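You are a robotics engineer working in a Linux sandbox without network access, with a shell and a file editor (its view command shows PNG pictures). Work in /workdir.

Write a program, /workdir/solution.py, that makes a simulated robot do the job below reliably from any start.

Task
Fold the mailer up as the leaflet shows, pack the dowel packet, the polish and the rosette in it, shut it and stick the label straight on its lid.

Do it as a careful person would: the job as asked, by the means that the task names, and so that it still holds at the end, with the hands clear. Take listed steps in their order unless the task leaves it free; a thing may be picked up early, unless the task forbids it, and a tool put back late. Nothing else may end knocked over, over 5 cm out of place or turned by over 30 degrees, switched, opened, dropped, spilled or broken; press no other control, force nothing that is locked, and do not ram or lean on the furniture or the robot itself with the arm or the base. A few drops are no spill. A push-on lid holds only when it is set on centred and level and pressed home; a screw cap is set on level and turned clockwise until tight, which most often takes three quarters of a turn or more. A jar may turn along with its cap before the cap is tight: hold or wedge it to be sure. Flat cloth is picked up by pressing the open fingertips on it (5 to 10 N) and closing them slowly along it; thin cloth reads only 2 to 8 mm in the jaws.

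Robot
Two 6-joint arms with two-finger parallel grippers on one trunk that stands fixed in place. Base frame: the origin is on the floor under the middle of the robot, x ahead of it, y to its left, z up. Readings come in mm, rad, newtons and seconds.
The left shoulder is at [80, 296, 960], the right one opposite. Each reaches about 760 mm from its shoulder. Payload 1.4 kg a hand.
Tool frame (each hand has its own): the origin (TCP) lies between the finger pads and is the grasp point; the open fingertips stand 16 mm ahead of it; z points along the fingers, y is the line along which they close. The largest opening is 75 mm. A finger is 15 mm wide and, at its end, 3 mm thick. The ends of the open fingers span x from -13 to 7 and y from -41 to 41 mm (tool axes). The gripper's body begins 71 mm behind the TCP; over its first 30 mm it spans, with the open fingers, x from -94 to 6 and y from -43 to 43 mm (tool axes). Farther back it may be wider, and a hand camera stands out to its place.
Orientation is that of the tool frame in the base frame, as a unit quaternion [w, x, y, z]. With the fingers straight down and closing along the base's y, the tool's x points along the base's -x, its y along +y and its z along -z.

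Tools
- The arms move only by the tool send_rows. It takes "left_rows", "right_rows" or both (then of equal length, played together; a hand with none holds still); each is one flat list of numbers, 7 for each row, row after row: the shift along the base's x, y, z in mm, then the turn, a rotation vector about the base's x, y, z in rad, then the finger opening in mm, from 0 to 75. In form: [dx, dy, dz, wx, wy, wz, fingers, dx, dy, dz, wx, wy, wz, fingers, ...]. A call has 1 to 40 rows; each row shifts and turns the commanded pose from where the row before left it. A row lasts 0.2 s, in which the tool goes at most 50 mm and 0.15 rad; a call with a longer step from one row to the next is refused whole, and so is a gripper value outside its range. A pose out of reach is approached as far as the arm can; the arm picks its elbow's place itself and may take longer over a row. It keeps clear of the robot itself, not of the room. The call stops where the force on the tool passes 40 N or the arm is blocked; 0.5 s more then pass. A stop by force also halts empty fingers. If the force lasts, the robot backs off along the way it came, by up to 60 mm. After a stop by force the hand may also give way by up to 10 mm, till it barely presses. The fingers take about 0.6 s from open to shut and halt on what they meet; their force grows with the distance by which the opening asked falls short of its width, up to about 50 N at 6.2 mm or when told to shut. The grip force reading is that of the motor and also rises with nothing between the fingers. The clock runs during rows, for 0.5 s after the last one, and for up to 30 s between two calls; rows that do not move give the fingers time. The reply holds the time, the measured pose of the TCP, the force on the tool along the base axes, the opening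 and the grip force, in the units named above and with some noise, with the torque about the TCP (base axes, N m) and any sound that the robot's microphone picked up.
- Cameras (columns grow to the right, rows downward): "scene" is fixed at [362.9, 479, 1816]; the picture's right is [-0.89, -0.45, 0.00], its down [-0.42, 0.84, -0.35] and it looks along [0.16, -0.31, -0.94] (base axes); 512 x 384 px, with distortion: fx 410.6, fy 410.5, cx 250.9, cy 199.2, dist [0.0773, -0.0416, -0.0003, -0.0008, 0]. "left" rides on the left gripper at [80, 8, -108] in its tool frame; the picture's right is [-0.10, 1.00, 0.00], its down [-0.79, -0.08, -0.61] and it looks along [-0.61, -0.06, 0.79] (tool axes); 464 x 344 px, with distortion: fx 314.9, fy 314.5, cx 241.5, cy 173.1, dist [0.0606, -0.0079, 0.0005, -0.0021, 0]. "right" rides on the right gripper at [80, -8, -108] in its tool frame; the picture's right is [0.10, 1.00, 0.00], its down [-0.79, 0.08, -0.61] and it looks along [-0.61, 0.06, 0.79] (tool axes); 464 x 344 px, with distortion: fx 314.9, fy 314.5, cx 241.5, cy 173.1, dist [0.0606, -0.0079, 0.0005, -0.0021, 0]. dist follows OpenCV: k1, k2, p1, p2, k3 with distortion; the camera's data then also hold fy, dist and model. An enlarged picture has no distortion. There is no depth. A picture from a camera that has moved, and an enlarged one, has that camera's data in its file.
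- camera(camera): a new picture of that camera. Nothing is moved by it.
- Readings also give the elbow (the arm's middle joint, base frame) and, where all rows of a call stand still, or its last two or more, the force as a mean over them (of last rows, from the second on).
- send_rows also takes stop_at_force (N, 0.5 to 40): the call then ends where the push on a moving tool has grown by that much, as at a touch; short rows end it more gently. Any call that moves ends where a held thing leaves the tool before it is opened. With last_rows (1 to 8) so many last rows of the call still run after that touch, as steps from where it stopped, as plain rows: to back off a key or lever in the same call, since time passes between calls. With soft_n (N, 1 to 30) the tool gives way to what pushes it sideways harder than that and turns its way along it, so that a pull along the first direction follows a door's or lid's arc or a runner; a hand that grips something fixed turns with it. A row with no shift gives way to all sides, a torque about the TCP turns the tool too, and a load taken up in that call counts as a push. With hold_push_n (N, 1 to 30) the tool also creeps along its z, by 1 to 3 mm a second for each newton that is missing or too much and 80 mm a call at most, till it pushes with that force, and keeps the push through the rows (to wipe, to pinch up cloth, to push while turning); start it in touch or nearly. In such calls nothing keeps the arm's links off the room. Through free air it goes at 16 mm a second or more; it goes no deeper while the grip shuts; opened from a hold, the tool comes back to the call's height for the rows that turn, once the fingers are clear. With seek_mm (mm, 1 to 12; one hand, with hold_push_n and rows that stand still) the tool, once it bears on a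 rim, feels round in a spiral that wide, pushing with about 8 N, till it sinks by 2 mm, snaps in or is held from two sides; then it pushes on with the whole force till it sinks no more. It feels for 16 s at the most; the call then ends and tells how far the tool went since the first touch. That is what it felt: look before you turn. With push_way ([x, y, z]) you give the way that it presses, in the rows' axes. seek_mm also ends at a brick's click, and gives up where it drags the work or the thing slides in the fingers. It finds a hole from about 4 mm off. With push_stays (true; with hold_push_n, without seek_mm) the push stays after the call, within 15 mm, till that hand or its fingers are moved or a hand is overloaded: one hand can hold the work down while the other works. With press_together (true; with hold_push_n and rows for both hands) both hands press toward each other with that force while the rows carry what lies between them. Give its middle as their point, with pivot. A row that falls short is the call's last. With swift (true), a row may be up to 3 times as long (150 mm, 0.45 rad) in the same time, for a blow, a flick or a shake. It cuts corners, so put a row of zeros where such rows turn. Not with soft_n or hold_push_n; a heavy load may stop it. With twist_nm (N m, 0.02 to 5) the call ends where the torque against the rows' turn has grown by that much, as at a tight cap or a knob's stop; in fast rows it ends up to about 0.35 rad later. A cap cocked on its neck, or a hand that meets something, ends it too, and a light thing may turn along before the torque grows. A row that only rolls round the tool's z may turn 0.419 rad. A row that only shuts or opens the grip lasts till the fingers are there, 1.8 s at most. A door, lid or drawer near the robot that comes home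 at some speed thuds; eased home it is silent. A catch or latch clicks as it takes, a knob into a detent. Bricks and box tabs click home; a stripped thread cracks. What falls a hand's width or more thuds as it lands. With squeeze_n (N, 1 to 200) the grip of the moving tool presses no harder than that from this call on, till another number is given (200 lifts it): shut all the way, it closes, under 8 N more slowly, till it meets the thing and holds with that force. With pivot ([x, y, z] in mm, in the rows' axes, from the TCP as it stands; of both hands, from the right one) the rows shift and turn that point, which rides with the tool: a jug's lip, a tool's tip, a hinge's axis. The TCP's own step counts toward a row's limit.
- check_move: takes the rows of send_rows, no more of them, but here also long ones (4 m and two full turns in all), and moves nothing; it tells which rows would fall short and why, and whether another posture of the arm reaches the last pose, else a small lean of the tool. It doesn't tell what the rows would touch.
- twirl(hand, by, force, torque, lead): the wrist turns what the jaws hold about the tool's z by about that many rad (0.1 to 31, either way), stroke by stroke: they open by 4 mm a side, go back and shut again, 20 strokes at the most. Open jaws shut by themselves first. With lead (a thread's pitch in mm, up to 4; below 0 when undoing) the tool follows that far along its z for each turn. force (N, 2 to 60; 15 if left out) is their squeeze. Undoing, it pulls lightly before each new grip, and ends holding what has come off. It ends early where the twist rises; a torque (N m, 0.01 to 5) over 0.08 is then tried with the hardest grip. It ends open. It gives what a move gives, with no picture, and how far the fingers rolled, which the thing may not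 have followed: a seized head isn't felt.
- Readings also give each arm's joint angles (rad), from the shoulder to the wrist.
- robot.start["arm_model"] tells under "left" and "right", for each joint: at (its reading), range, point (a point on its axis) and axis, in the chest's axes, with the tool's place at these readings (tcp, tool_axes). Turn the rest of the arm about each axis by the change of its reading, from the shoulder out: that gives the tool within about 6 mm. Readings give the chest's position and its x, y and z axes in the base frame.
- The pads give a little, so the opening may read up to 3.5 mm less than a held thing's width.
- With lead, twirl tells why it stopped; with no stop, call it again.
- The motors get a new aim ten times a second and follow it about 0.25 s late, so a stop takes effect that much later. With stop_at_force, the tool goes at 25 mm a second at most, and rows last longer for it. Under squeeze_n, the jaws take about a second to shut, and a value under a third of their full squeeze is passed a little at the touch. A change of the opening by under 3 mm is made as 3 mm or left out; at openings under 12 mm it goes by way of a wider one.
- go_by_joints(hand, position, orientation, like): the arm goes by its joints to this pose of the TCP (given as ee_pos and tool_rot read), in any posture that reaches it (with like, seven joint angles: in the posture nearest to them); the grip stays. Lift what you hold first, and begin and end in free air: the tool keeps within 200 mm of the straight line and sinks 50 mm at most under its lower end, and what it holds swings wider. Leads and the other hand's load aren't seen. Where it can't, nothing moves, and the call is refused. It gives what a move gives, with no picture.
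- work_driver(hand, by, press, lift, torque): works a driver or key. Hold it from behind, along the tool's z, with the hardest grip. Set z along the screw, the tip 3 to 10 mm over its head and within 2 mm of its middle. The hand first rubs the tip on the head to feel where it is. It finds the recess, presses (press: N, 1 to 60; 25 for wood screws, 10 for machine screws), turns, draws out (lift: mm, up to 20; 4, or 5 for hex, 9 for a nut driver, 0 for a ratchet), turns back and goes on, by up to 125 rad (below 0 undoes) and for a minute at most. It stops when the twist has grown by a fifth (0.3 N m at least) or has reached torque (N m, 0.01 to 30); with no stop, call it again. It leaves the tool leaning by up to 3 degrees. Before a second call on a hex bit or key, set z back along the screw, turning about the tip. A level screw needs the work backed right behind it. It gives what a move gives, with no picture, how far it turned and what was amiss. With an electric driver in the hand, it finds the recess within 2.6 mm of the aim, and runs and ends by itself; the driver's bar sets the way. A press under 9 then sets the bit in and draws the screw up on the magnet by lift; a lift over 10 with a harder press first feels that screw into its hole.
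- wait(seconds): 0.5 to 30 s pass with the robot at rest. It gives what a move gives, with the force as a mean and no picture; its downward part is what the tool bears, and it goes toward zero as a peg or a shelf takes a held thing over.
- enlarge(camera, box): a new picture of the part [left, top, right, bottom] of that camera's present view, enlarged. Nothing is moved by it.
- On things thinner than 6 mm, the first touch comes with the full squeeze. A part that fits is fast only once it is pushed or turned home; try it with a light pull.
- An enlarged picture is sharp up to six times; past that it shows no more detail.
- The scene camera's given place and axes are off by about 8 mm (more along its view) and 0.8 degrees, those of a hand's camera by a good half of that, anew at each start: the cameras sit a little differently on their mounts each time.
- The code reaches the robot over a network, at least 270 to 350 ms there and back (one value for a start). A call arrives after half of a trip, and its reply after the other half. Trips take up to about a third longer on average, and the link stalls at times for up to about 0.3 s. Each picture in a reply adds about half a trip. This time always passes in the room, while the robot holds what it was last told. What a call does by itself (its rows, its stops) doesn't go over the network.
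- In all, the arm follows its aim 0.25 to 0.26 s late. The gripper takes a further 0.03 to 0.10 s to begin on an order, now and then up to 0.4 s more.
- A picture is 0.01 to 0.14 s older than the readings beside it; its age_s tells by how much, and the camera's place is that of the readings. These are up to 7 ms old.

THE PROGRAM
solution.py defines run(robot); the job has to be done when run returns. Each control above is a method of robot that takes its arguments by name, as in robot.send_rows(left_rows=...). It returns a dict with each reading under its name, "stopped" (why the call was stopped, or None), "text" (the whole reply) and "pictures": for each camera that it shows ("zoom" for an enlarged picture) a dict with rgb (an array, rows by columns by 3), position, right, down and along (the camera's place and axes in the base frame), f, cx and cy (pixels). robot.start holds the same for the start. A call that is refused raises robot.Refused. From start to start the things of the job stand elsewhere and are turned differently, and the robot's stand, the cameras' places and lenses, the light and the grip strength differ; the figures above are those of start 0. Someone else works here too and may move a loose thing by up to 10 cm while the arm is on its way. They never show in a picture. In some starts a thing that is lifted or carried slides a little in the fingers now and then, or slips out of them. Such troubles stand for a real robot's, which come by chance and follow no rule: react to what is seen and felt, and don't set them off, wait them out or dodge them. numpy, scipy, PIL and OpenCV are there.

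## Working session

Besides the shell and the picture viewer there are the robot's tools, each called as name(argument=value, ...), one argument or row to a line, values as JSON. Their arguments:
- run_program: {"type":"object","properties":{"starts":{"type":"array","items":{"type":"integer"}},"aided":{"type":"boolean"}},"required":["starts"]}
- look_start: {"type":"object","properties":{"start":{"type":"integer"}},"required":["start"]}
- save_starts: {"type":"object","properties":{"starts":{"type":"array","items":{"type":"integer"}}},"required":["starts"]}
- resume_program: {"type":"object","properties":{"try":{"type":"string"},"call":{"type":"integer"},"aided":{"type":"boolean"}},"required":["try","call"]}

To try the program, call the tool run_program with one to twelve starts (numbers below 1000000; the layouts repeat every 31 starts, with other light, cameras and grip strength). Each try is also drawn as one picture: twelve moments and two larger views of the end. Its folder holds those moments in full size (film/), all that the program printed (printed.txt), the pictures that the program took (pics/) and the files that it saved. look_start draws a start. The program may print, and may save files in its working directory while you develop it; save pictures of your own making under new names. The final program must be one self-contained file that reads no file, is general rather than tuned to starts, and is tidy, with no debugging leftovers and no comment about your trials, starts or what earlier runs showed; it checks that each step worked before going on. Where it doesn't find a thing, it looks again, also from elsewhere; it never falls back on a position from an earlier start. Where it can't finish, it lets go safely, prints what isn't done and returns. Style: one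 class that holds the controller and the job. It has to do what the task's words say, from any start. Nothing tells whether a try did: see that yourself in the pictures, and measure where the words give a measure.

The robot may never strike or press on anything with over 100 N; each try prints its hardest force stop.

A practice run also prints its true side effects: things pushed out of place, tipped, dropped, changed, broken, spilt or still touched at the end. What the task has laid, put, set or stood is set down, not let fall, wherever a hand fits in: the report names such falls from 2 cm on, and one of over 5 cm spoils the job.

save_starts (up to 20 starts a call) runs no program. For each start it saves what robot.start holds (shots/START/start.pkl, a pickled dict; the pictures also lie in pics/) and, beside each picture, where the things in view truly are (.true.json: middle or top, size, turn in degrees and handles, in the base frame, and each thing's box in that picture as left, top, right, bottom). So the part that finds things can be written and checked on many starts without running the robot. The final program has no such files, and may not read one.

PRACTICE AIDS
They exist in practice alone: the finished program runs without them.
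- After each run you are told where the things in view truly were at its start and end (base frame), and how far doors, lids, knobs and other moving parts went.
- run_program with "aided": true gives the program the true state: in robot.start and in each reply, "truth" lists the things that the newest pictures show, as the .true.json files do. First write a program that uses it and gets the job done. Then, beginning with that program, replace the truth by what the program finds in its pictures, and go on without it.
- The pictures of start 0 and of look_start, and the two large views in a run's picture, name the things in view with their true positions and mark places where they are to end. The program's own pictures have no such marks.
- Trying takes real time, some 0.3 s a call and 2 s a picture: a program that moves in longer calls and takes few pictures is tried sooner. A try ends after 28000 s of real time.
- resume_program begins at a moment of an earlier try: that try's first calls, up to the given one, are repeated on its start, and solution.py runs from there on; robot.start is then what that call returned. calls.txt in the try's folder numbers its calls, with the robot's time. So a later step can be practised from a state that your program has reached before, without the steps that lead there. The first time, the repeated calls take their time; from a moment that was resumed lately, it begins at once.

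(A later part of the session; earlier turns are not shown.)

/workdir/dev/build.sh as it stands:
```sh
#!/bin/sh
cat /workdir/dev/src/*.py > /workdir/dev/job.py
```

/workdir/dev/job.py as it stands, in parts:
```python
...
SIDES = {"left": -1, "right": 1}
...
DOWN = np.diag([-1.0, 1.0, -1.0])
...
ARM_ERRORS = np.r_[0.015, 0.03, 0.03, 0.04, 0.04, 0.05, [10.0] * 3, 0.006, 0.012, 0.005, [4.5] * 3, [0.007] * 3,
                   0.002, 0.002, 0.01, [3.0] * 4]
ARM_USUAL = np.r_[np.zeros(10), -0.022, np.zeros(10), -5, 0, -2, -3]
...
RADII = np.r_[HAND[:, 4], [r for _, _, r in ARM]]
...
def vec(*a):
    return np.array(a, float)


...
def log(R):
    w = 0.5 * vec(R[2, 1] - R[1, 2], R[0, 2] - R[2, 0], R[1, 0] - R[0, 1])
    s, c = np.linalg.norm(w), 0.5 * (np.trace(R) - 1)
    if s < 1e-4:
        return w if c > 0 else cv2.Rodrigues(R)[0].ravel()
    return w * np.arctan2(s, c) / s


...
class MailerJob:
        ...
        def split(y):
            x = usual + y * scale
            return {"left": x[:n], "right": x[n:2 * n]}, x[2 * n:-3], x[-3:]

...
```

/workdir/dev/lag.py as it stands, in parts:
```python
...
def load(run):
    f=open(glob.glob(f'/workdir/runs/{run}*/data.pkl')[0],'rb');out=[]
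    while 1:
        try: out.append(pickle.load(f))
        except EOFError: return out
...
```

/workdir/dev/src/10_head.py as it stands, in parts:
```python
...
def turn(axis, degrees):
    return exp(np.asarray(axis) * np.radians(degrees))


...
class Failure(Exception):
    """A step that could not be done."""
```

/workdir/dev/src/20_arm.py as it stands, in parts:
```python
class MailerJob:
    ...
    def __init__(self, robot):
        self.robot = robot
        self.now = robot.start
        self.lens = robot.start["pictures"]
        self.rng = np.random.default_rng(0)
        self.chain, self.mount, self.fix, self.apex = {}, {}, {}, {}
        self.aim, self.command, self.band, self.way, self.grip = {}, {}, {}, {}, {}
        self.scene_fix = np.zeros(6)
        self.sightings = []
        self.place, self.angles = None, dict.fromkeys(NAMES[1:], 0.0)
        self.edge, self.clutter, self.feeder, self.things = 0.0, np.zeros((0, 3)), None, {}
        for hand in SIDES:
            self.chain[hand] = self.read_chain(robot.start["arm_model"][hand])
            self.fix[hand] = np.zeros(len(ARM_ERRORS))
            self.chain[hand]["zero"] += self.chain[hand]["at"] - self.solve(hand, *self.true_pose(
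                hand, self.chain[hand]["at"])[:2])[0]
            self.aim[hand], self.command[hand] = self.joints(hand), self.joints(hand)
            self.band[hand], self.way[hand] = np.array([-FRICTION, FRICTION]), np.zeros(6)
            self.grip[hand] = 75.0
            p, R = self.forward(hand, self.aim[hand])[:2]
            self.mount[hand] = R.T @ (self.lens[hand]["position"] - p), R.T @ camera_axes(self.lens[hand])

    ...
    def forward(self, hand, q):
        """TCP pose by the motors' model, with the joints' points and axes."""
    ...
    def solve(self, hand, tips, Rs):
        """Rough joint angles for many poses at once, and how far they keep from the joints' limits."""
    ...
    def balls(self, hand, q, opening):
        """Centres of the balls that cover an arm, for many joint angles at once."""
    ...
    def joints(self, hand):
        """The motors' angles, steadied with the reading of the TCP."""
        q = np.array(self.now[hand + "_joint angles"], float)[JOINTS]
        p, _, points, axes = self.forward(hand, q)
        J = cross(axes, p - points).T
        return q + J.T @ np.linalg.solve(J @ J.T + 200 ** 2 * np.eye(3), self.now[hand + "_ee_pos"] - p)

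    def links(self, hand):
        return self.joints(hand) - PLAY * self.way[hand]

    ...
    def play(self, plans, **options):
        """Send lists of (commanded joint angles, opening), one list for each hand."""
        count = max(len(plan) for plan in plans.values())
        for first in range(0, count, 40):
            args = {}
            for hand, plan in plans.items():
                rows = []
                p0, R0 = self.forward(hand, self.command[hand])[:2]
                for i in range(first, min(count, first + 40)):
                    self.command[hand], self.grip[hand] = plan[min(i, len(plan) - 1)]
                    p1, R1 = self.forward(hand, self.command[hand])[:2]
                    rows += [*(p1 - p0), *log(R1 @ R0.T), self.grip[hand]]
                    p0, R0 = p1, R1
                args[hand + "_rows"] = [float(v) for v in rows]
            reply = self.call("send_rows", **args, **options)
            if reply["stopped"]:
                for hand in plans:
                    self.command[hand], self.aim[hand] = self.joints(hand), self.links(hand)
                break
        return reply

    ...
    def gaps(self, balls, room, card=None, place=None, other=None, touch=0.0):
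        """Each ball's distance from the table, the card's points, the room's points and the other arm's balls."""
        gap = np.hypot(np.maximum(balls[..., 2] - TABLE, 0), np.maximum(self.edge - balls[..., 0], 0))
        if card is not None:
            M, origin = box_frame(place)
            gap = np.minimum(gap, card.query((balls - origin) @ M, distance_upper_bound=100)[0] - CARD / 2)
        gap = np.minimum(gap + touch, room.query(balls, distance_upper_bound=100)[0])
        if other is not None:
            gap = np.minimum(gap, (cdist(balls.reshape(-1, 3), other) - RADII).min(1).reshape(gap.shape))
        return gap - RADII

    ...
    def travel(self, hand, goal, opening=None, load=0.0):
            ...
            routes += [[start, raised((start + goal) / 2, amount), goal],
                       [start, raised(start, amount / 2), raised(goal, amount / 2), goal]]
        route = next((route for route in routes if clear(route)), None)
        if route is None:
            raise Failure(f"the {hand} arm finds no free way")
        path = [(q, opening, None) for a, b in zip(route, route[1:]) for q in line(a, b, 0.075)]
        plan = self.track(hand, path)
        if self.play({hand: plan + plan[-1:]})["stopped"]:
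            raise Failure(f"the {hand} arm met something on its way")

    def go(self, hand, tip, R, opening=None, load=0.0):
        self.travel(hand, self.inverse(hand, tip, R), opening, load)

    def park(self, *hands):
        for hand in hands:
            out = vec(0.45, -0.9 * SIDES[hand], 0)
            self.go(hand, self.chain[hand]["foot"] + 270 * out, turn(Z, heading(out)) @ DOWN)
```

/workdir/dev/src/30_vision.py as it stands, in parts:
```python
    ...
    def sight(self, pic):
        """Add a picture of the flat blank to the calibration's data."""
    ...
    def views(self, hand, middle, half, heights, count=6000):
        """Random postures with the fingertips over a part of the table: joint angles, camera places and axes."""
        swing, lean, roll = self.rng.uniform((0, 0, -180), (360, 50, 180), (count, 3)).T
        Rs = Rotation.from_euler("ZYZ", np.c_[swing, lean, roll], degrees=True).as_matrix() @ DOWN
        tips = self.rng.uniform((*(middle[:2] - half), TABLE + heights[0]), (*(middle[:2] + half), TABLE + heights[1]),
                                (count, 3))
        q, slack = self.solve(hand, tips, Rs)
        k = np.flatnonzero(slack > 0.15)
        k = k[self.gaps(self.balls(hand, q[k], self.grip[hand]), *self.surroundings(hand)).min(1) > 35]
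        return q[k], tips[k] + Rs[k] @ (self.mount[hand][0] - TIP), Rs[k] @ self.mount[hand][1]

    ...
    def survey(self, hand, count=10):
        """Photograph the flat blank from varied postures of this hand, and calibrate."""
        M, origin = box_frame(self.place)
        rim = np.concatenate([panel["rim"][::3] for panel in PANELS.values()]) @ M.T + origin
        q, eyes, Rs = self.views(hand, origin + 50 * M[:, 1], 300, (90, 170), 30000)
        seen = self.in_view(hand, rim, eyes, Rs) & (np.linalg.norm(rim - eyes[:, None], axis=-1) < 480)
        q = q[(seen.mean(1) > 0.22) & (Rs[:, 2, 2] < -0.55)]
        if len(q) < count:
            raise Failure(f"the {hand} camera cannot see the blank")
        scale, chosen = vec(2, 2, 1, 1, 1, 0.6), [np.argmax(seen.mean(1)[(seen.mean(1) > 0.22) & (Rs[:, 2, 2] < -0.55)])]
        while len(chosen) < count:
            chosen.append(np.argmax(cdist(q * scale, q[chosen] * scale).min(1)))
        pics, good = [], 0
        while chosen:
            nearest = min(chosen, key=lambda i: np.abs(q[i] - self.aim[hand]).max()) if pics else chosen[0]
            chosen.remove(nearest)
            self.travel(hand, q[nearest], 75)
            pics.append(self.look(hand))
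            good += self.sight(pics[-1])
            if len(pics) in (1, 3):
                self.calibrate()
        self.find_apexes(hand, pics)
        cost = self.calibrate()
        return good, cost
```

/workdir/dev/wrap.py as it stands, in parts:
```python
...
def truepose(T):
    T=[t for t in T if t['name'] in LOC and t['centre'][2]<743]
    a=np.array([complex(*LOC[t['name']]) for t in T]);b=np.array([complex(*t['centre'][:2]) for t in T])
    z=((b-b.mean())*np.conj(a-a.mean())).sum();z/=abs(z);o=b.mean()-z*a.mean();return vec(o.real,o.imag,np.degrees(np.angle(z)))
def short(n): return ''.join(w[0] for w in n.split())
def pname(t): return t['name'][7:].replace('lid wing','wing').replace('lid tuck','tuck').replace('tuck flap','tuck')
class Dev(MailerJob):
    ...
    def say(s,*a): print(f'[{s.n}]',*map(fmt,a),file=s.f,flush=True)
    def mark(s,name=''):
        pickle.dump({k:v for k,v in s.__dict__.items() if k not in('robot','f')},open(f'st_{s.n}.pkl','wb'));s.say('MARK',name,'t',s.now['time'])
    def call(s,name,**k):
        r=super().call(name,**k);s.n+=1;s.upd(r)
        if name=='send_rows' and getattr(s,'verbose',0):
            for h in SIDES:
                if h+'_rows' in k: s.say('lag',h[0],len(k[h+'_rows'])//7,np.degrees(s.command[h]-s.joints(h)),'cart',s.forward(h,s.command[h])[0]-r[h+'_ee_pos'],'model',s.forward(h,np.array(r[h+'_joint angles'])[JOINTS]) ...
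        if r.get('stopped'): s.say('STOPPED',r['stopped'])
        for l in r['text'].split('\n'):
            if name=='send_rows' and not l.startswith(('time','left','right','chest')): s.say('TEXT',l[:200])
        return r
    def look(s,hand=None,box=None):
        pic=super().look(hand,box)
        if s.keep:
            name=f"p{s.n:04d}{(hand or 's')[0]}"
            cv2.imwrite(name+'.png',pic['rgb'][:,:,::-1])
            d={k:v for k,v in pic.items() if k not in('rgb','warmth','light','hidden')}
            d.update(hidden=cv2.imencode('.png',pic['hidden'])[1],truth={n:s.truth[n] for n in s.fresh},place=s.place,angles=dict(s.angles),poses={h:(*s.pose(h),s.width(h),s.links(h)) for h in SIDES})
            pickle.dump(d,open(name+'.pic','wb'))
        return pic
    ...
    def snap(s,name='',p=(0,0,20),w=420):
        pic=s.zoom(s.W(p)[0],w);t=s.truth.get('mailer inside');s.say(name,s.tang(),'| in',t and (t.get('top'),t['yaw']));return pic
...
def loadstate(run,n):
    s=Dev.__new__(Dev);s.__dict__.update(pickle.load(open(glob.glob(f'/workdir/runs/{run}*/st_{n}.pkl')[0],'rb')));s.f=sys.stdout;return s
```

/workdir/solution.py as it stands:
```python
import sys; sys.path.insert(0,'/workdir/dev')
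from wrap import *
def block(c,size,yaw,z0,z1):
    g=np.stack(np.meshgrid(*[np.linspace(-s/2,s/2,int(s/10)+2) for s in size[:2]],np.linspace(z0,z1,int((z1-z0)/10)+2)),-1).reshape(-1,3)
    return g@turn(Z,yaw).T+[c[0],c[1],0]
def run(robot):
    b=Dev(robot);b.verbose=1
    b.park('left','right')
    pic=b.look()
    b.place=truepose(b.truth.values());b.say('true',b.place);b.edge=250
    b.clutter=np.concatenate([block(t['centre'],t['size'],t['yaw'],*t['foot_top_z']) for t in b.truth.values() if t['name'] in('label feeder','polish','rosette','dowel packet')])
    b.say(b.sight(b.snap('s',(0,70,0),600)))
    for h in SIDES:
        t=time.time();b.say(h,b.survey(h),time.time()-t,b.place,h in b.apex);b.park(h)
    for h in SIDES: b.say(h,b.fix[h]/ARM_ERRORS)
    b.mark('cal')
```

```bash
cd /workdir; cat runs/020_start20/log.txt | cut -c1-190
```

```text
[1] lag l 35 [-0.2, -0.7, 0.4, 0.7, 0.3, -0.9] cart [-4.3, -3.0, 2.2] model [0.2, 0.1, -0.0] q [-64.0, 9.0, 96.0, 75.0, 91.0, 0.0]
[2] lag r 26 [-0.2, -1.2, -0.2, 1.2, -0.4, -0.7] cart [-2.5, 4.1, 6.6] model [0.1, 0.5, -0.3] q [-64.0, 12.0, 95.0, 75.0, 91.0, -0.0]
[3] true [452.5, 93.5, -107.6]
[4] s  | in ([456.0, 92.0, 743.0], -108.0)
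[4] True
[5] lag l 32 [0.1, -0.9, 0.8, -0.7, 1.1, 0.8] cart [1.3, 2.0, 1.7] model [0.2, 0.0, -0.2] q [34.0, 6.0, 113.0, 46.0, 99.0, 38.0]
[7] lag l 19 [-0.5, 0.2, 1.0, -1.4, -1.1, 0.9] cart [0.2, -0.9, -3.1] model [0.3, 0.1, 0.1] q [9.0, -49.0, 165.0, 25.0, 88.0, 107.0]
[9] lag l 19 [-0.3, 1.0, -1.3, -1.0, -1.3, 0.7] cart [8.2, 1.9, 5.6] model [0.1, -0.1, -0.3] q [-16.0, 6.0, 148.0, -7.0, 53.0, 109.0]
[11] lag l 29 [0.3, 1.8, -1.5, 0.7, -1.6, -0.6] cart [-2.0, -5.0, -6.3] model [-0.0, -0.4, 0.1] q [-1.0, 68.0, 43.0, 55.0, 45.0, 79.0]
[13] lag l 27 [-2.4, -3.1, 4.2, 0.8, 1.3, -5.1] cart [-21.3, -8.0, -3.4] model [0.1, 0.0, 0.1] q [-49.0, 8.0, 135.0, 57.0, 49.0, -11.0]
[15] lag l 24 [67.1, -68.6, 29.0, -13.2, 46.5, -64.4] cart [8.6, -34.9, 11.9] model [0.4, 0.0, 0.1] q [-46.0, 5.0, 136.0, 56.0, 51.0, -14.0]
[17] lag l 22 [25.4, -3.1, 22.4, -26.0, 32.9, -124.8] cart [16.8, -38.2, 16.6] model [-0.0, -0.4, 0.3] q [64.0, 10.0, 114.0, 54.0, 104.0, 28.0]
[19] lag l 28 [20.9, -28.8, 56.4, -72.9, 28.3, -103.0] cart [13.0, -34.9, 13.7] model [-0.3, -0.1, 0.1] q [-19.0, 46.0, 90.0, 45.0, 46.0, -4.0]
[21] lag l 21 [17.7, -34.4, 39.8, -11.5, 30.0, -112.7] cart [-18.4, -13.0, 60.3] model [-0.1, -0.5, -0.3] q [-18.0, 75.0, 30.0, 87.0, 56.0, 4.0]
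[23] lag l 23 [16.7, 17.4, -33.2, 43.4, 29.5, -102.8] cart [-6.4, -8.1, 81.2] model [-0.2, -0.1, -0.3] q [52.0, 53.0, 78.0, 35.0, 104.0, 36.0]
[24] left (10, np.float64(73.26623141593916)) 51.9 [461.2, 94.1, -108.4] True
[25] lag l 40 [-7.2, 27.9, -53.8, 58.5, -9.0, -115.9] cart [-64.6, -2.3, 77.8] model [-0.3, 0.4, 0.0] q [-48.0, -14.0, 144.0, 21.0, 102.0, 117.0]
[26] lag l 4 [-16.4, 23.9, -50.6, 58.4, -12.0, -110.9] cart [-97.9, -1.1, 85.0] model [0.2, 0.3, 0.5] q [-49.0, -15.0, 144.0, 21.0, 102.0, 117.0]
[27] lag r 33 [-0.1, 1.4, -1.2, -0.8, -0.8, 0.6] cart [5.1, 5.9, -3.7] model [-0.3, -0.0, 0.3] q [38.0, 36.0, 77.0, 53.0, 88.0, 29.0]
[29] lag r 16 [-0.0, -1.2, 0.6, 0.9, -1.3, 0.9] cart [-2.9, 3.6, 7.4] model [-0.2, 0.3, -0.2] q [-9.0, 21.0, 115.0, 64.0, 55.0, 31.0]
[31] lag r 15 [0.5, -0.6, 0.6, -1.4, 0.8, 1.0] cart [2.3, 0.7, 0.8] model [0.3, 0.1, -0.1] q [7.0, -10.0, 164.0, -2.0, 61.0, 86.0]
[33] lag r 14 [0.2, -0.6, -1.0, 0.9, 0.8, 0.4] cart [3.1, 0.9, 6.3] model [-0.1, -0.1, -0.2] q [46.0, -6.0, 129.0, 51.0, 98.0, 99.0]
[35] lag r 23 [0.1, 1.6, -1.6, 1.3, -1.5, 0.8] cart [-0.2, 3.4, -3.4] model [0.1, 0.3, 0.0] q [5.0, 58.0, 54.0, 61.0, 48.0, 97.0]
[37] lag r 40 [0.6, -1.0, 0.5, -1.1, 1.4, -1.5] cart [3.7, 1.8, 3.9] model [-0.2, 0.0, -0.1] q [60.0, 11.0, 128.0, 34.0, 106.0, -3.0]
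[38] lag r 20 [24.2, -21.4, 32.6, -12.4, 26.8, -44.9] cart [-16.6, -70.3, 26.0] model [-0.2, -0.0, -0.1] q [63.0, 8.0, 132.0, 33.0, 110.0, -9.0]
[40] lag r 16 [2.3, -30.7, 59.2, -41.7, 15.7, -78.7] cart [21.9, -54.0, 19.5] model [-0.3, 0.1, 0.0] q [63.0, 61.0, 47.0, 82.0, 115.0, -17.0]
[42] lag r 18 [-23.8, -32.8, 60.6, -37.3, -16.6, -78.7] cart [75.8, -175.6, 22.1] model [-0.3, 0.3, 0.5] q [39.0, 71.0, 25.0, 71.0, 92.0, -30.0]
[44] lag r 16 [-31.2, -31.0, 52.5, -52.7, -23.0, -81.3] cart [133.3, -131.3, 35.4] model [0.1, 0.1, 0.3] q [67.0, 35.0, 87.0, 45.0, 96.0, -21.0]
[46] lag r 26 [-10.2, -1.2, 19.3, -0.2, 33.8, -84.7] cart [150.8, -116.7, 2.9] model [-0.0, 0.0, 0.4] q [65.0, 71.0, 27.0, 78.0, 101.0, -19.0]
[47] right (7, np.float64(109.6346177792433)) 49.3 [451.3, 94.4, -108.6] True
[48] lag r 40 [-40.4, 43.9, -46.2, 30.4, -3.8, -14.2] cart [-73.8, -170.8, 39.6] model [0.1, 0.2, -0.3] q [-24.0, -37.0, 143.0, 40.0, 95.0, 17.0]
[48] left [0.4, -0.3, 0.2, -0.9, -0.0, -2.2, 0.1, -0.0, 0.7, -0.1, -1.1, -0.1, -0.4, -0.7, -0.5, 0.6, 1.4, 1.1, 1.5, -0.4, 1.0, -1.3, -1.4, -1.1, -0.3]
[48] right [-1.0, 0.4, -0.1, 2.4, -0.3, -1.4, 1.9, -0.3, 0.2, -0.9, -1.8, 0.2, 1.1, 0.6, -1.1, 0.4, 0.0, -0.7, -0.1, 0.8, 0.9, -0.6, -0.7, -0.4, -0.6]
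[48] MARK cal t 142.9
```

```bash
cd /workdir/dev; python3 - <<'E'
p='wrap.py';s=open(p).read()
s=s.replace("""not l.startswith(('time','left','right','chest')): s.say('TEXT',l[:200])""","""l.split(':')[0] not in STD: s.say('TEXT',l[:300])""")
s=s.replace("def short(n)","STD={'time','chest position','chest axes'}|{h+'_'+k for h in SIDES for k in('ee_pos','tool_rot','wrist_force','moment','gripper_width','grip_force','joint angles','elbow')}\ndef short(n)")
s=s.replace("""        if r.get('stopped'): s.say""","""        if name=='send_rows' and getattr(s,'verbose',0)>1 and s.n in(13,15): s.say(r['text'],[(k,v) for k,v in r.items() if k not in STD|{'text','truth','pictures'}]);s.say([np.degrees(a).round().tolist() for a in s.lastplan])
        if r.get('stopped'): s.say""")
s=s.replace("    def look(s,","    def play(s,plans,**k):\n        s.lastplan=[a for a,_ in list(plans.values())[0]]\n        return super().play(plans,**k)\n    def look(s,")
open(p,'w').write(s)
E
sed -i 's/b.verbose=1/b.verbose=2/; s/    for h in SIDES:$/    for h in ["left"]:/' ../solution.py
```

```text
(no output)
```

run_program(
  starts=[20],
)

```text
start 20: the program crashed; ended at 14 s after 3 calls; force stops 0; side effects: none; picture: runs/021_start20/film.png
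truly, at the start (base frame, mm): mailer middle [453.0, 93.0, 741.0], turned -108.0 degrees; dowel packet middle [427.0, -198.0, 750.0], turned 113.0 degrees; mailer inside top [456.0, 92.0, 743.0], turned -108.0 degrees; polish middle [323.0, -365.0, 749.0], turned -75.0 degrees; rosette middle [418.0, -281.0, 749.0], turned 3.0 degrees; label middle [587.0, -159.0, 815.0], turned -59.0 degrees; mailer right front ear middle [346.0, 10.0, 741.0], turned to -0.0 degrees (shut 90.0, open 0.0); mailer front wall middle [378.0, 117.0, 741.0], turned to 0.0 degrees (shut 90.0, open 0.0); mailer right outer wall middle [416.0, -21.0, 741.0], turned to -0.0 degrees (shut 90.0, open 0.0); mailer right wall top middle [407.0, -49.0, 741.0], turned to -0.0 degrees (shut 90.0, open 0.0); mailer right inner wall middle [398.0, -77.0, 741.0], turned to 0.0 degrees (shut 90.0, open 0.0); mailer left front ear middle [413.0, 224.0, 741.0], turned to -0.0 degrees (shut 90.0, open 0.0); mailer right back ear middle [492.0, -37.0, 741.0], turned to 0.0 degrees (shut 90.0, open 0.0); mailer back wall middle [527.0, 70.0, 741.0], turned to -0.0 degrees (shut 90.0, open 0.0); mailer left outer wall middle [489.0, 208.0, 741.0], turned to -0.0 degrees (shut 90.0, open 0.0); label feeder middle [624.0, -137.0, 777.0], turned -59.0 degrees
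truly, at the end (base frame, mm): mailer middle [453.0, 93.0, 741.0], turned -108.0 degrees; dowel packet middle [427.0, -198.0, 750.0], turned 113.0 degrees; mailer inside top [456.0, 92.0, 743.0], turned -108.0 degrees; polish middle [323.0, -365.0, 749.0], turned -75.0 degrees; rosette middle [418.0, -281.0, 749.0], turned 3.0 degrees; label middle [587.0, -159.0, 815.0], turned -59.0 degrees; hinge packet middle [455.0, 485.0, 749.0], turned -98.0 degrees; glide packet middle [500.0, 390.0, 750.0], turned -86.0 degrees
truly, parts that move: mailer right front ear turns from 90 (shut) to 0 (open) degrees: -0 at the start, -0 to -0 on the way, -0 at the end; mailer front wall turns from 90 (shut) to 0 (open) degrees: 0 at the start, 0 to 0 on the way, 0 at the end; mailer right outer wall turns from 90 (shut) to 0 (open) degrees: -0 at the start, -0 to -0 on the way, -0 at the end; mailer right wall top turns from 90 (shut) to 0 (open) degrees: -0 at the start, -0 to -0 on the way, -0 at the end; mailer right inner wall turns from 90 (shut) to 0 (open) degrees: 0 at the start, 0 to 0 on the way, 0 at the end; mailer left front ear turns from 90 (shut) to 0 (open) degrees: -0 at the start, -0 to -0 on the way, -0 at the end; mailer right back ear turns from 90 (shut) to 0 (open) degrees: 0 at the start, 0 to 0 on the way, 0 at the end; mailer back wall turns from 90 (shut) to 0 (open) degrees: -0 at the start, -0 to -0 on the way, -0 at the end
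/workdir/dev/wrap.py:12: RuntimeWarning: Mean of empty slice.
  z=((b-b.mean())*np.conj(a-a.mean())).sum();z/=abs(z);o=b.mean()-z*a.mean();return vec(o.real,o.imag,np.degrees(np.angle(z)))
  ret = ret.dtype.type(ret / rcount)
/workdir/dev/wrap.py:12: RuntimeWarning: invalid value encountered in scalar divide
  z=((b-b.mean())*np.conj(a-a.mean())).sum();z/=abs(z);o=b.mean()-z*a.mean();return vec(o.real,o.imag,np.degrees(np.angle(z)))
Traceback (most recent call last):
  File "solution.py", line 11, in run
    b.clutter=np.concatenate([block(t['centre'],t['size'],t['yaw'],*t['foot_top_z']) for t in b.truth.values() if t['name'] in('label feeder','polish','rosette','dowel packet')])
              ~~~~~~~~~~~~~~^^^^^^^^^^^^^^^^^^^^^^^^^^^^^^^^^^^^^^^^^^^^^^^^^^^^^^^^^^^^^^^^^^^^^^^^^^^^^^^^^^^^^^^^^^^^^^^^^^^^^^^^^^^^^^^^^^^^^^^^^^^^^^^^^^^^^^^^^^^^^^^^^^^^^^
ValueError: need at least one array to concatenate
```

run_program(
  starts=[20],
  aided=true,
)

```text
start 20: the program ran to its end; ended at 82 s after 26 calls; force stops 0; side effects: none; picture: runs/022_start20/film.png
truly, at the start (base frame, mm): mailer middle [453.0, 93.0, 741.0], turned -108.0 degrees; dowel packet middle [427.0, -198.0, 750.0], turned 113.0 degrees; mailer inside top [456.0, 92.0, 743.0], turned -108.0 degrees; polish middle [323.0, -365.0, 749.0], turned -75.0 degrees; rosette middle [418.0, -281.0, 749.0], turned 3.0 degrees; label middle [587.0, -159.0, 815.0], turned -59.0 degrees; mailer right front ear middle [346.0, 10.0, 741.0], turned to -0.0 degrees (shut 90.0, open 0.0); mailer front wall middle [378.0, 117.0, 741.0], turned to 0.0 degrees (shut 90.0, open 0.0); mailer right outer wall middle [416.0, -21.0, 741.0], turned to -0.0 degrees (shut 90.0, open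 0.0); mailer right wall top middle [407.0, -49.0, 741.0], turned to -0.0 degrees (shut 90.0, open 0.0); mailer right inner wall middle [398.0, -77.0, 741.0], turned to 0.0 degrees (shut 90.0, open 0.0); mailer left front ear middle [413.0, 224.0, 741.0], turned to -0.0 degrees (shut 90.0, open 0.0); mailer right back ear middle [492.0, -37.0, 741.0], turned to 0.0 degrees (shut 90.0, open 0.0); mailer back wall middle [527.0, 70.0, 741.0], turned to -0.0 degrees (shut 90.0, open 0.0); mailer left outer wall middle [489.0, 208.0, 741.0], turned to -0.0 degrees (shut 90.0, open 0.0); label feeder middle [624.0, -137.0, 777.0], turned -59.0 degrees
truly, at the end (base frame, mm): mailer middle [439.0, 83.0, 742.0], turned -106.0 degrees; dowel packet middle [427.0, -198.0, 750.0], turned 113.0 degrees; mailer inside top [443.0, 82.0, 743.0], turned -106.0 degrees; polish middle [323.0, -365.0, 749.0], turned -75.0 degrees; rosette middle [418.0, -281.0, 749.0], turned 3.0 degrees; label middle [587.0, -159.0, 815.0], turned -59.0 degrees; hinge packet middle [455.0, 485.0, 749.0], turned -98.0 degrees; glide packet middle [500.0, 390.0, 750.0], turned -86.0 degrees; mailer left front ear middle [396.0, 212.0, 742.0], turned to 0.0 degrees (shut 90.0, open 0.0); mailer left inner wall middle [488.0, 255.0, 742.0], turned to 0.0 degrees (shut 90.0, open 0.0); mailer left wall top middle [480.0, 227.0, 742.0], turned to 0.0 degrees (shut 90.0, open 0.0); mailer left outer wall middle [472.0, 199.0, 742.0], turned to 0.0 degrees (shut 90.0, open 0.0)
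truly, parts that move: mailer right front ear turns from 90 (shut) to 0 (open) degrees: -0 at the start, -0 to -0 on the way, 0 at the end; mailer front wall turns from 90 (shut) to 0 (open) degrees: 0 at the start, 0 to 0 on the way, 0 at the end; mailer right outer wall turns from 90 (shut) to 0 (open) degrees: -0 at the start, -0 to -0 on the way, 0 at the end; mailer right wall top turns from 90 (shut) to 0 (open) degrees: -0 at the start, -0 to -0 on the way, -0 at the end; mailer right inner wall turns from 90 (shut) to 0 (open) degrees: 0 at the start, 0 to 0 on the way, 0 at the end; mailer left front ear turns from 90 (shut) to 0 (open) degrees: -0 at the start, -0 to -0 on the way, 0 at the end; mailer right back ear turns from 90 (shut) to 0 (open) degrees: 0 at the start, 0 to 0 on the way, 0 at the end; mailer back wall turns from 90 (shut) to 0 (open) degrees: -0 at the start, -0 to -0 on the way, -0 at the end
```

```bash
cd /workdir; sed -n 10,75p runs/022_start20/log.txt | cut -c1-900 | grep -v -e '^left_' -e '^right_' -e '^chest'
```

```text
[7] lag l 19 [-0.4, -0.0, 1.0, -1.1, -0.9, 1.0] cart [0.0, -0.9, -2.6] model [-0.0, -0.1, -0.3] q [9.0, -49.0, 165.0, 25.0, 88.0, 106.0]
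[7] TEXT left joints allow a turn about the tool's z of: [4.363, -0.175]
[9] lag l 19 [-0.4, 1.1, -1.2, -1.1, -1.3, 0.7] cart [7.6, 1.8, 4.8] model [0.1, -0.0, -0.2] q [-16.0, 6.0, 148.0, -7.0, 54.0, 109.0]
[9] TEXT left joints allow a turn about the tool's z of: [4.189, 0.0]
[11] lag l 29 [0.3, 1.7, -1.3, 0.5, -1.7, -0.6] cart [-2.1, -5.6, -5.5] model [-0.2, 0.3, 0.0] q [-1.0, 68.0, 43.0, 55.0, 45.0, 79.0]
[11] TEXT left joints allow a turn about the tool's z of: [0.349, -0.524]
[13] lag l 27 [-2.6, -3.4, 4.4, 0.9, 1.3, -5.3] cart [-22.1, -8.1, -2.8] model [-0.1, 0.1, 0.1] q [-49.0, 8.0, 135.0, 57.0, 49.0, -10.0]
[13] time: 47.0
left hand out of reach, approached as far as the arm can: row 26 (row 26: the arm would meet the robot's body; short by 18.0 mm and 0.035 rad)
left joints allow a turn about the tool's z of: [1.92, -0.698]
[13] [[-2.0, 67.0, 44.0, 54.0, 43.0, 79.0], [-4.0, 65.0, 47.0, 54.0, 43.0, 75.0], [-6.0, 62.0, 51.0, 54.0, 45.0, 71.0], [-8.0, 60.0, 55.0, 56.0, 45.0, 67.0], [-10.0, 57.0, 59.0, 56.0, 46.0, 63.0], [-12.0, 55.0, 63.0, 56.0, 46.0, 60.0], [-14.0, 52.0, 67.0, 56.0, 46.0, 56.0], [-16.0, 50.0, 70.0, 57.0, 46.0, 52.0], [-18.0, 47.0, 74.0, 57.0, 46.0, 48.0], [-20.0, 45.0, 78.0, 57.0, 47.0, 45.0], [-22.0, 42.0, 82.0, 57.0, 47.0, 41.0], [-24.0, 40.0, 86.0, 57.0, 47.0, 37.0], [-26.0, 37.0, 90.0, 57.0, 47.0, 33.0], [-28.0, 35.0, 93.0, 57.0, 47.0, 30.0], [-30.0, 32.0, 97.0, 57.0, 48.0, 26.0], [-32.0, 30.0, 101.0, 57.0, 48.0, 22.0], [-34.0, 27.0, 105.0, 57.0, 48.0, 18.0], [-36.0, 25.0, 109.0, 57.0, 48.0, 14.0], [-38.0, 22.0, 113.0, 57.0, 48.0, 11.0], [-40.0, 19.0, 116.0, 58.0, 49.0, 7.0], [-42.0, 17.0, 120.0, 58.0, 49.0, 3.0], [-44.0, 14.0, 124.0, 58.0, 49.0, -1.0], [-46.0, 12.0, 128.0, 58.0, 49.0, -4
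[13] TEXT left hand out of reach, approached as far as the arm can: row 26 (row 26: the arm would meet the robot's body; short by 18.0 mm and 0.035 rad)
[13] TEXT left joints allow a turn about the tool's z of: [1.92, -0.698]
[15] lag l 24 [66.4, -67.9, 28.6, -12.8, 46.0, -63.5] cart [9.4, -34.1, 13.0] model [0.1, -0.3, -0.2] q [-45.0, 4.0, 136.0, 56.0, 52.0, -15.0]
[15] time: 49.0
left hand out of reach, approached as far as the arm can: row 3 (row 3: the arm would meet the robot's body; short by 4.0 mm and 0.087 rad)
left joints allow a turn about the tool's z of: [1.92, 0.0]
[15] [[-50.0, 4.0, 139.0, 56.0, 50.0, -16.0], [-47.0, 1.0, 140.0, 56.0, 52.0, -19.0], [-44.0, -2.0, 142.0, 55.0, 54.0, -21.0], [-41.0, -5.0, 143.0, 54.0, 56.0, -24.0], [-37.0, -8.0, 144.0, 54.0, 59.0, -27.0], [-34.0, -11.0, 145.0, 53.0, 61.0, -30.0], [-31.0, -14.0, 146.0, 53.0, 63.0, -33.0], [-28.0, -17.0, 147.0, 52.0, 65.0, -36.0], [-24.0, -20.0, 149.0, 51.0, 67.0, -38.0], [-21.0, -23.0, 150.0, 51.0, 69.0, -41.0], [-18.0, -27.0, 151.0, 50.0, 72.0, -44.0], [-15.0, -30.0, 152.0, 50.0, 74.0, -47.0], [-11.0, -33.0, 153.0, 49.0, 76.0, -50.0], [-8.0, -36.0, 154.0, 48.0, 78.0, -53.0], [-5.0, -39.0, 155.0, 48.0, 80.0, -56.0], [-1.0, -42.0, 157.0, 47.0, 82.0, -58.0], [2.0, -45.0, 158.0, 47.0, 85.0, -61.0], [5.0, -48.0, 159.0, 46.0, 87.0, -64.0], [8.0, -51.0, 160.0, 45.0, 89.0, -67.0], [12.0, -54.0, 161.0, 45.0, 91.0, -70.0], [15.0, -57.0, 162.0, 44.0, 93.0, -73.0], [18.0, -61.0, 164.0, 44.0, 95.
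[15] TEXT left hand out of reach, approached as far as the arm can: row 3 (row 3: the arm would meet the robot's body; short by 4.0 mm and 0.087 rad)
[15] TEXT left joints allow a turn about the tool's z of: [1.92, 0.0]
[17] lag l 22 [24.4, -4.0, 22.8, -26.3, 32.0, -123.6] cart [18.0, -37.4, 18.2] model [0.1, -0.1, 0.0] q [65.0, 11.0, 113.0, 55.0, 105.0, 27.0]
[17] TEXT left joints allow a turn about the tool's z of: [2.618, -1.571]
[19] lag l 28 [20.4, -27.9, 55.5, -72.0, 27.2, -101.6] cart [13.6, -34.0, 14.3] model [0.3, 0.1, 0.5] q [-18.0, 45.0, 90.0, 44.0, 47.0, -6.0]
[19] TEXT left joints allow a turn about the tool's z of: [1.92, -2.269]
[21] lag l 21 [17.2, -34.3, 39.7, -11.1, 29.0, -111.0] cart [-18.7, -12.4, 62.6] model [0.5, 0.0, -0.0] q [-17.0, 75.0, 31.0, 87.0, 56.0, 2.0]
[21] TEXT left hand out of reach, approached as far as the arm can: row 11 (row 11: joint 4 at its end (1 is at the shoulder); short by 4.0 mm and 0.035 rad)
[21] TEXT left joints allow a turn about the tool's z of: [2.094, -1.92]
[23] lag l 23 [16.5, 16.7, -31.7, 42.3, 28.3, -100.8] cart [-10.0, -8.4, 79.3] model [-0.2, -0.4, -0.3] q [53.0, 53.0, 76.0, 36.0, 105.0, 34.0]
[23] TEXT left joints allow a turn about the tool's z of: [2.793, -1.396]
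[24] left (10, np.float64(120.78949011888001)) 48.4 [461.2, 94.1, -108.3] True
```

```bash
cat > /workdir/solution.py <<'E'
import sys; sys.path.insert(0,'/workdir/dev')
from wrap import *
import re
def run(robot):
    b=Dev(robot);b.park('right')
    rng=np.random.default_rng(1);out=[];h='left'
    q0=b.command[h];lo,hi=b.chain[h]['range'].T
    while len(out)<260:
        tip=rng.uniform((130,-150,700),(300,560,930));s,l,r=rng.uniform((0,0,-180),(360,70,180))
        R=turn(Z,s)@turn(Y,l)@turn(Z,r)@DOWN
        q,sl=b.solve(h,tip,R)
        if sl<.1: continue
        qs=[q0+(q-q0)*u for u in np.linspace(0,1,41)];rows=[]
        for a,c in zip(qs,qs[1:]):
            (p0,R0),(p1,R1)=b.forward(h,a)[:2],b.forward(h,c)[:2];rows+=[*(p1-p0),*log(R1@R0.T),75]
        t=b.robot.check_move(left_rows=[float(v) for v in rows])['text']
        if len(out)<4: b.say(t)
        out.append((qs,t))
    pickle.dump(out,open('probe.pkl','wb'));b.mark()
E
```

```text
(no output)
```

run_program(
  starts=[20],
  aided=true,
)

```text
start 20: the program ran to its end; ended at 92 s after 261 calls; force stops 0; side effects: none; picture: runs/023_start20/film.png
truly, at the start (base frame, mm): mailer middle [453.0, 93.0, 741.0], turned -108.0 degrees; dowel packet middle [427.0, -198.0, 750.0], turned 113.0 degrees; mailer inside top [456.0, 92.0, 743.0], turned -108.0 degrees; polish middle [323.0, -365.0, 749.0], turned -75.0 degrees; rosette middle [418.0, -281.0, 749.0], turned 3.0 degrees; label middle [587.0, -159.0, 815.0], turned -59.0 degrees; mailer right front ear middle [346.0, 10.0, 741.0], turned to -0.0 degrees (shut 90.0, open 0.0); mailer front wall middle [378.0, 117.0, 741.0], turned to 0.0 degrees (shut 90.0, open 0.0); mailer right outer wall middle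 [416.0, -21.0, 741.0], turned to -0.0 degrees (shut 90.0, open 0.0); mailer right wall top middle [407.0, -49.0, 741.0], turned to -0.0 degrees (shut 90.0, open 0.0); mailer right inner wall middle [398.0, -77.0, 741.0], turned to 0.0 degrees (shut 90.0, open 0.0); mailer left front ear middle [413.0, 224.0, 741.0], turned to -0.0 degrees (shut 90.0, open 0.0); mailer right back ear middle [492.0, -37.0, 741.0], turned to 0.0 degrees (shut 90.0, open 0.0); mailer back wall middle [527.0, 70.0, 741.0], turned to -0.0 degrees (shut 90.0, open 0.0); mailer left outer wall middle [489.0, 208.0, 741.0], turned to -0.0 degrees (shut 90.0, open 0.0); label feeder middle [624.0, -137.0, 777.0], turned -59.0 degrees
truly, at the end (base frame, mm): mailer middle [453.0, 93.0, 741.0], turned -108.0 degrees; dowel packet middle [427.0, -198.0, 750.0], turned 113.0 degrees; mailer inside top [456.0, 92.0, 743.0], turned -108.0 degrees; polish middle [323.0, -365.0, 749.0], turned -75.0 degrees; rosette middle [418.0, -281.0, 749.0], turned 3.0 degrees; label middle [587.0, -159.0, 815.0], turned -59.0 degrees; mailer right front ear middle [346.0, 10.0, 741.0], turned to -0.0 degrees (shut 90.0, open 0.0); mailer front wall middle [378.0, 117.0, 741.0], turned to 0.0 degrees (shut 90.0, open 0.0); mailer right outer wall middle [416.0, -21.0, 741.0], turned to -0.0 degrees (shut 90.0, open 0.0); mailer right wall top middle [407.0, -49.0, 741.0], turned to -0.0 degrees (shut 90.0, open 0.0); mailer right inner wall middle [398.0, -77.0, 741.0], turned to 0.0 degrees (shut 90.0, open 0.0); mailer left front ear middle [413.0, 224.0, 741.0], turned to -0.0 degrees (shut 90.0, open 0.0); mailer right back ear middle [492.0, -37.0, 741.0], turned to 0.0 degrees (shut 90.0, open 0.0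); mailer back wall middle [527.0, 70.0, 741.0], turned to -0.0 degrees (shut 90.0, open 0.0); mailer left outer wall middle [489.0, 208.0, 741.0], turned to -0.0 degrees (shut 90.0, open 0.0); mailer left wall top middle [498.0, 236.0, 741.0], turned to -0.0 degrees (shut 90.0, open 0.0)
truly, parts that move: mailer right front ear turns from 90 (shut) to 0 (open) degrees: -0 at the start, -0 to -0 on the way, -0 at the end; mailer front wall turns from 90 (shut) to 0 (open) degrees: 0 at the start, 0 to 0 on the way, 0 at the end; mailer right outer wall turns from 90 (shut) to 0 (open) degrees: -0 at the start, -0 to -0 on the way, -0 at the end; mailer right wall top turns from 90 (shut) to 0 (open) degrees: -0 at the start, -0 to -0 on the way, -0 at the end; mailer right inner wall turns from 90 (shut) to 0 (open) degrees: 0 at the start, 0 to 0 on the way, 0 at the end; mailer left front ear turns from 90 (shut) to 0 (open) degrees: -0 at the start, -0 to -0 on the way, -0 at the end; mailer right back ear turns from 90 (shut) to 0 (open) degrees: 0 at the start, 0 to 0 on the way, 0 at the end; mailer back wall turns from 90 (shut) to 0 (open) degrees: -0 at the start, -0 to -0 on the way, -0 at the end
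```

```bash
cd /workdir; cat runs/023_start20/log.txt | cut -c1-500; python3 - <<'E'
import sys;sys.path.insert(0,'/workdir/dev')
from wrap import *
import re
b=loadstate('023',1);D=pickle.load(open('runs/023_start20/probe.pkl','rb'))
hit=[];free=[]
from collections import Counter
C=Counter()
for qs,t in D:
    m=re.search(r'row (\d+): ([^;]*)',t)
    C[m and m.group(2)]+=1
    n=int(m.group(1)) if m else 41
    free+=qs[:n]
    if m and 'body' in m.group(2): hit.append(qs[n])
print(C)
H=b.balls('left',np.array(hit),np.full(len(hit),75.));F=b.balls('left',np.array(free),np.full(len(free),75.))
pickle.dump((H,F,hit),open('/tmp/hf.pkl','wb'))
import matplotlib
E
```

```text
[1] TEXT right joints allow a turn about the tool's z of: [2.094, -2.094]
[1] every row is in reach
[1] left hand would fall short: row 33, 34, 35, 36, 37, 38, 39, 40 (row 33: the arm would meet the robot's body; short by 5.0 mm and 0.035 rad; no clear posture reaches the last pose from here)
[1] every row is in reach
[1] every row is in reach
[1] MARK  t 5.9
Counter({None: 144, "the arm would meet the robot's body": 116})Traceback (most recent call last):
  File "<stdin>", line 17, in <module>
ModuleNotFoundError: No module named 'matplotlib'
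```

```bash
cd /workdir; python3 - <<'E'
import sys;sys.path.insert(0,'/workdir/dev')
from wrap import *
from scipy.optimize import differential_evolution
H,F,hit=pickle.load(open('/tmp/hf.pkl','rb'))
nb=len(RADII)-1
F=F[F[:,:nb,0].min(1)<260]
def gap(B,p):
    B=B[:,:nb]
    box=np.hypot(np.maximum(B[...,0]-p[0],0),np.maximum(B[...,2]-p[1],0))
    cyl=np.hypot(np.maximum(np.hypot(B[...,0]-60,B[...,1]-300)-p[2],0),np.maximum(B[...,2]-p[3],0))
    return (np.minimum(box,cyl)-RADII[:nb]).min(1)
def loss(p): return np.minimum(np.abs(gap(H,p)-p[4]),30).sum()+np.minimum(np.maximum(p[4]-gap(F,p),0),30).sum()
r=differential_evolution(loss,[(50,250),(750,930),(10,120),(850,1000),(0,25)],seed=0,maxiter=25,popsize=8);print(r.x,r.fun)
print(np.sort(gap(H,r.x)).round());print(np.sort(gap(F,r.x))[:30].round())
g=gap(H,r.x)
for i in np.argsort(-g)[:8]: print(g[i].round(),np.degrees(hit[i]).round(),H[i][0].round())
E
```

```text
[159.85161713 840.51055114  56.42478705 979.45611564   0.        ] 2306.2431778049477
[-35. -30. -17. -16. -14. -11. -11.  -9.  -9.  -9.  -9.  -7.  -7.  -7.
  -7.  -6.  -6.  -5.  -5.  -5.  -5.  -5.  -5.  -5.  -4.  -4.  -3.  -3.
  -2.  -1.  -1.  -1.  -1.  -1.  -1.  -0.  -0.  -0.  -0.   0.   0.   0.
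   0.   1.   1.   1.   1.   1.   2.   2.   2.   2.   2.   2.   2.   2.
   3.   3.   3.   4.   4.   4.   4.   5.   5.   5.   5.   5.   5.   5.
   5.   6.   6.   6.   6.   7.   7.   7.   7.   7.   8.   8.   8.   8.
   8.   8.   8.   8.   8.   8.   9.   9.   9.   9.   9.   9.   9.  10.
  10.  10.  10.  10.  11.  12.  13.  14.  14.  15.  15.  15.  15.  16.
  16.  17.  17.  18.]
[-38. -38. -37. -36. -36. -33. -32. -28. -26. -26. -26. -26. -26. -26.
 -26. -26. -26. -26. -26. -26. -25. -22. -21. -20. -18. -17. -17. -17.
 -17. -17.]
18.0 [ 71.  47.  80.  74. 103. -59.] [214.  34. 832.]
17.0 [ 59.  13. 117.  66. 100.  27.] [151. 104. 864.]
17.0 [ 73.  19. 105.  58. 100.  81.] [150. -54. 864.]
16.0 [ 66.  40.  77.  69.  69. -61.] [158. -42. 863.]
16.0 [ 55.  -2. 132.  50.  91.  11.] [143. 110. 863.]
15.0 [ 38.   1. 132.  55.  82. -42.] [164. 189. 861.]
15.0 [ 58.   6. 125.  56.  99.  -4.] [158. 131. 862.]
15.0 [  70.  -15.  150.   20.   89. -102.] [189.  81. 845.]
```

```bash
cd /workdir/dev; python3 - <<'E'
p='src/20_arm.py';s=open(p).read()
s=s.replace("""        gap = np.minimum(gap + touch, room.query(balls, distance_upper_bound=100)[0])
""","""        x, y, z = np.moveaxis(balls, -1, 0)
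        plate = np.hypot(np.maximum(x - 168, 0), np.maximum(z - 853, 0))
        feet = np.hypot(np.maximum(np.hypot(x - 60, np.abs(y) - 300) - 62, 0), np.maximum(z - 985, 0))
        gap = np.min([gap + touch, plate, feet, room.query(balls, distance_upper_bound=100)[0]], 0)
""")
s=s.replace("from the table, the card's points, the room's points and the other arm's balls","from the table, the card, the robot's body, the room's points and the other arm")
s=s.replace("""            if reply["stopped"]:
                for hand in plans:
                    self.command[hand], self.aim[hand] = self.joints(hand), self.links(hand)
                break
""","""            if reply["stopped"] or "out of reach" in reply["text"]:
                reply["stopped"] = reply["stopped"] or "out of reach"
                for hand in plans:
                    self.command[hand], self.aim[hand] = self.joints(hand), self.links(hand)
                    self.adrift.add(hand)
                break
""")
s=s.replace("""            raise Failure(f"the {hand} arm met something on its way")
""","""            raise Failure(f"the {hand} arm met something on its way")
        if hand in self.adrift and not load:
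            self.restate(hand)

    def restate(self, hand):
        \"\"\"After a stop the commanded pose is known only roughly, so set it anew.\"\"\"
        p, R = self.forward(hand, self.command[hand])[:2]
        try:
            self.call("go_by_joints", hand=hand, position=p.tolist(), like=self.now[hand + "_joint angles"],
                      orientation=np.roll(Rotation.from_matrix(R).as_quat(), 1).tolist())
            self.adrift.discard(hand)
        except self.robot.Refused:
            pass
""")
s=s.replace("self.sightings = []","self.sightings, self.adrift = [], set()")
s=s.replace("""                hand, self.chain[hand]["at"])[:2])[0]
""","""                hand, self.chain[hand]["at"])[:2])[0]
            self.fix[hand] = ARM_USUAL.copy()
""")
open(p,'w').write(s)
p='src/30_vision.py';s=open(p).read()
a=s.index("        q = q[(seen.mean(1) > 0.22)");b=s.index("        while len(chosen) < count:")
s=s[:a]+'''        shares = seen.mean(1) * (Rs[:, 2, 2] < -0.6)
        k = np.flatnonzero(shares > min(0.3, 0.5 * shares.max()))[:8 * count]
        if len(k) < count:
            raise Failure(f"the {hand} camera cannot see the blank")
        q, scale, chosen = q[k], vec(2, 2, 1, 1, 1, 0.6), [np.argmax(shares[k])]
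'''+s[b:]
s=s.replace("slack > 0.15","slack > 0.2").replace("300, (90, 170), 30000","300, (90, 170), 20000")
open(p,'w').write(s)
p='wrap.py';s=open(p).read()
s=s.replace("not in STD: s.say","not in STD and 'joints allow' not in l: s.say")
s+='''
def block(c,size,yaw,z0,z1):
    g=np.stack(np.meshgrid(*[np.linspace(-s/2,s/2,int(s/10)+2) for s in size[:2]],np.linspace(z0,z1,int((z1-z0)/10)+2)),-1).reshape(-1,3)
    return g@turn(Z,yaw).T+[c[0],c[1],0]
'''
open(p,'w').write(s)
E
sh build.sh
cat > /workdir/solution.py <<'E'
import sys; sys.path.insert(0,'/workdir/dev')
from wrap import *
def run(robot):
    b=Dev(robot);b.verbose=1
    b.park('left','right')
    pic=b.look()
    b.place=truepose(b.truth.values());b.say('true',b.place);b.edge=250
    b.clutter=np.concatenate([block(t['centre'],t['size'],t['yaw'],*t['foot_top_z']) for t in b.truth.values() if t['name'] in('label feeder','polish','rosette','dowel packet')])
    b.say(b.sight(b.snap('s',(0,70,0),600)))
    for h in SIDES:
        t=time.time();b.say(h,b.survey(h),time.time()-t,b.place,h in b.apex);b.adrift.add(h);b.park(h)
    for h in SIDES: b.say(h,b.fix[h]/ARM_ERRORS)
    b.verbose=0;b.mark('cal')
E
```

```text
(no output)
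```

run_program(
  starts=[20],
  aided=true,
)

```text
start 20: the program ran to its end; ended at 136 s after 49 calls; force stops 0; side effects: none; picture: runs/024_start20/film.png
truly, at the start (base frame, mm): mailer middle [453.0, 93.0, 741.0], turned -108.0 degrees; dowel packet middle [427.0, -198.0, 750.0], turned 113.0 degrees; mailer inside top [456.0, 92.0, 743.0], turned -108.0 degrees; polish middle [323.0, -365.0, 749.0], turned -75.0 degrees; rosette middle [418.0, -281.0, 749.0], turned 3.0 degrees; label middle [587.0, -159.0, 815.0], turned -59.0 degrees; mailer right front ear middle [346.0, 10.0, 741.0], turned to -0.0 degrees (shut 90.0, open 0.0); mailer front wall middle [378.0, 117.0, 741.0], turned to 0.0 degrees (shut 90.0, open 0.0); mailer right outer wall middle [416.0, -21.0, 741.0], turned to -0.0 degrees (shut 90.0, open 0.0); mailer right wall top middle [407.0, -49.0, 741.0], turned to -0.0 degrees (shut 90.0, open 0.0); mailer right inner wall middle [398.0, -77.0, 741.0], turned to 0.0 degrees (shut 90.0, open 0.0); mailer left front ear middle [413.0, 224.0, 741.0], turned to -0.0 degrees (shut 90.0, open 0.0); mailer right back ear middle [492.0, -37.0, 741.0], turned to 0.0 degrees (shut 90.0, open 0.0); mailer back wall middle [527.0, 70.0, 741.0], turned to -0.0 degrees (shut 90.0, open 0.0); mailer left outer wall middle [489.0, 208.0, 741.0], turned to -0.0 degrees (shut 90.0, open 0.0); label feeder middle [624.0, -137.0, 777.0], turned -59.0 degrees
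truly, at the end (base frame, mm): mailer middle [453.0, 93.0, 741.0], turned -108.0 degrees; dowel packet middle [427.0, -198.0, 750.0], turned 113.0 degrees; mailer inside top [456.0, 92.0, 743.0], turned -108.0 degrees; polish middle [323.0, -365.0, 749.0], turned -75.0 degrees; rosette middle [418.0, -281.0, 749.0], turned 3.0 degrees; label middle [587.0, -159.0, 815.0], turned -59.0 degrees; hinge packet middle [455.0, 485.0, 749.0], turned -98.0 degrees; glide packet middle [500.0, 390.0, 750.0], turned -86.0 degrees
truly, parts that move: mailer right front ear turns from 90 (shut) to 0 (open) degrees: -0 at the start, -0 to -0 on the way, -0 at the end; mailer front wall turns from 90 (shut) to 0 (open) degrees: 0 at the start, 0 to 0 on the way, 0 at the end; mailer right outer wall turns from 90 (shut) to 0 (open) degrees: -0 at the start, -0 to -0 on the way, -0 at the end; mailer right wall top turns from 90 (shut) to 0 (open) degrees: -0 at the start, -0 to -0 on the way, -0 at the end; mailer right inner wall turns from 90 (shut) to 0 (open) degrees: 0 at the start, 0 to 0 on the way, 0 at the end; mailer left front ear turns from 90 (shut) to 0 (open) degrees: -0 at the start, -0 to -0 on the way, -0 at the end; mailer right back ear turns from 90 (shut) to 0 (open) degrees: 0 at the start, 0 to 0 on the way, 0 at the end; mailer back wall turns from 90 (shut) to 0 (open) degrees: -0 at the start, -0 to -0 on the way, -0 at the end
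```

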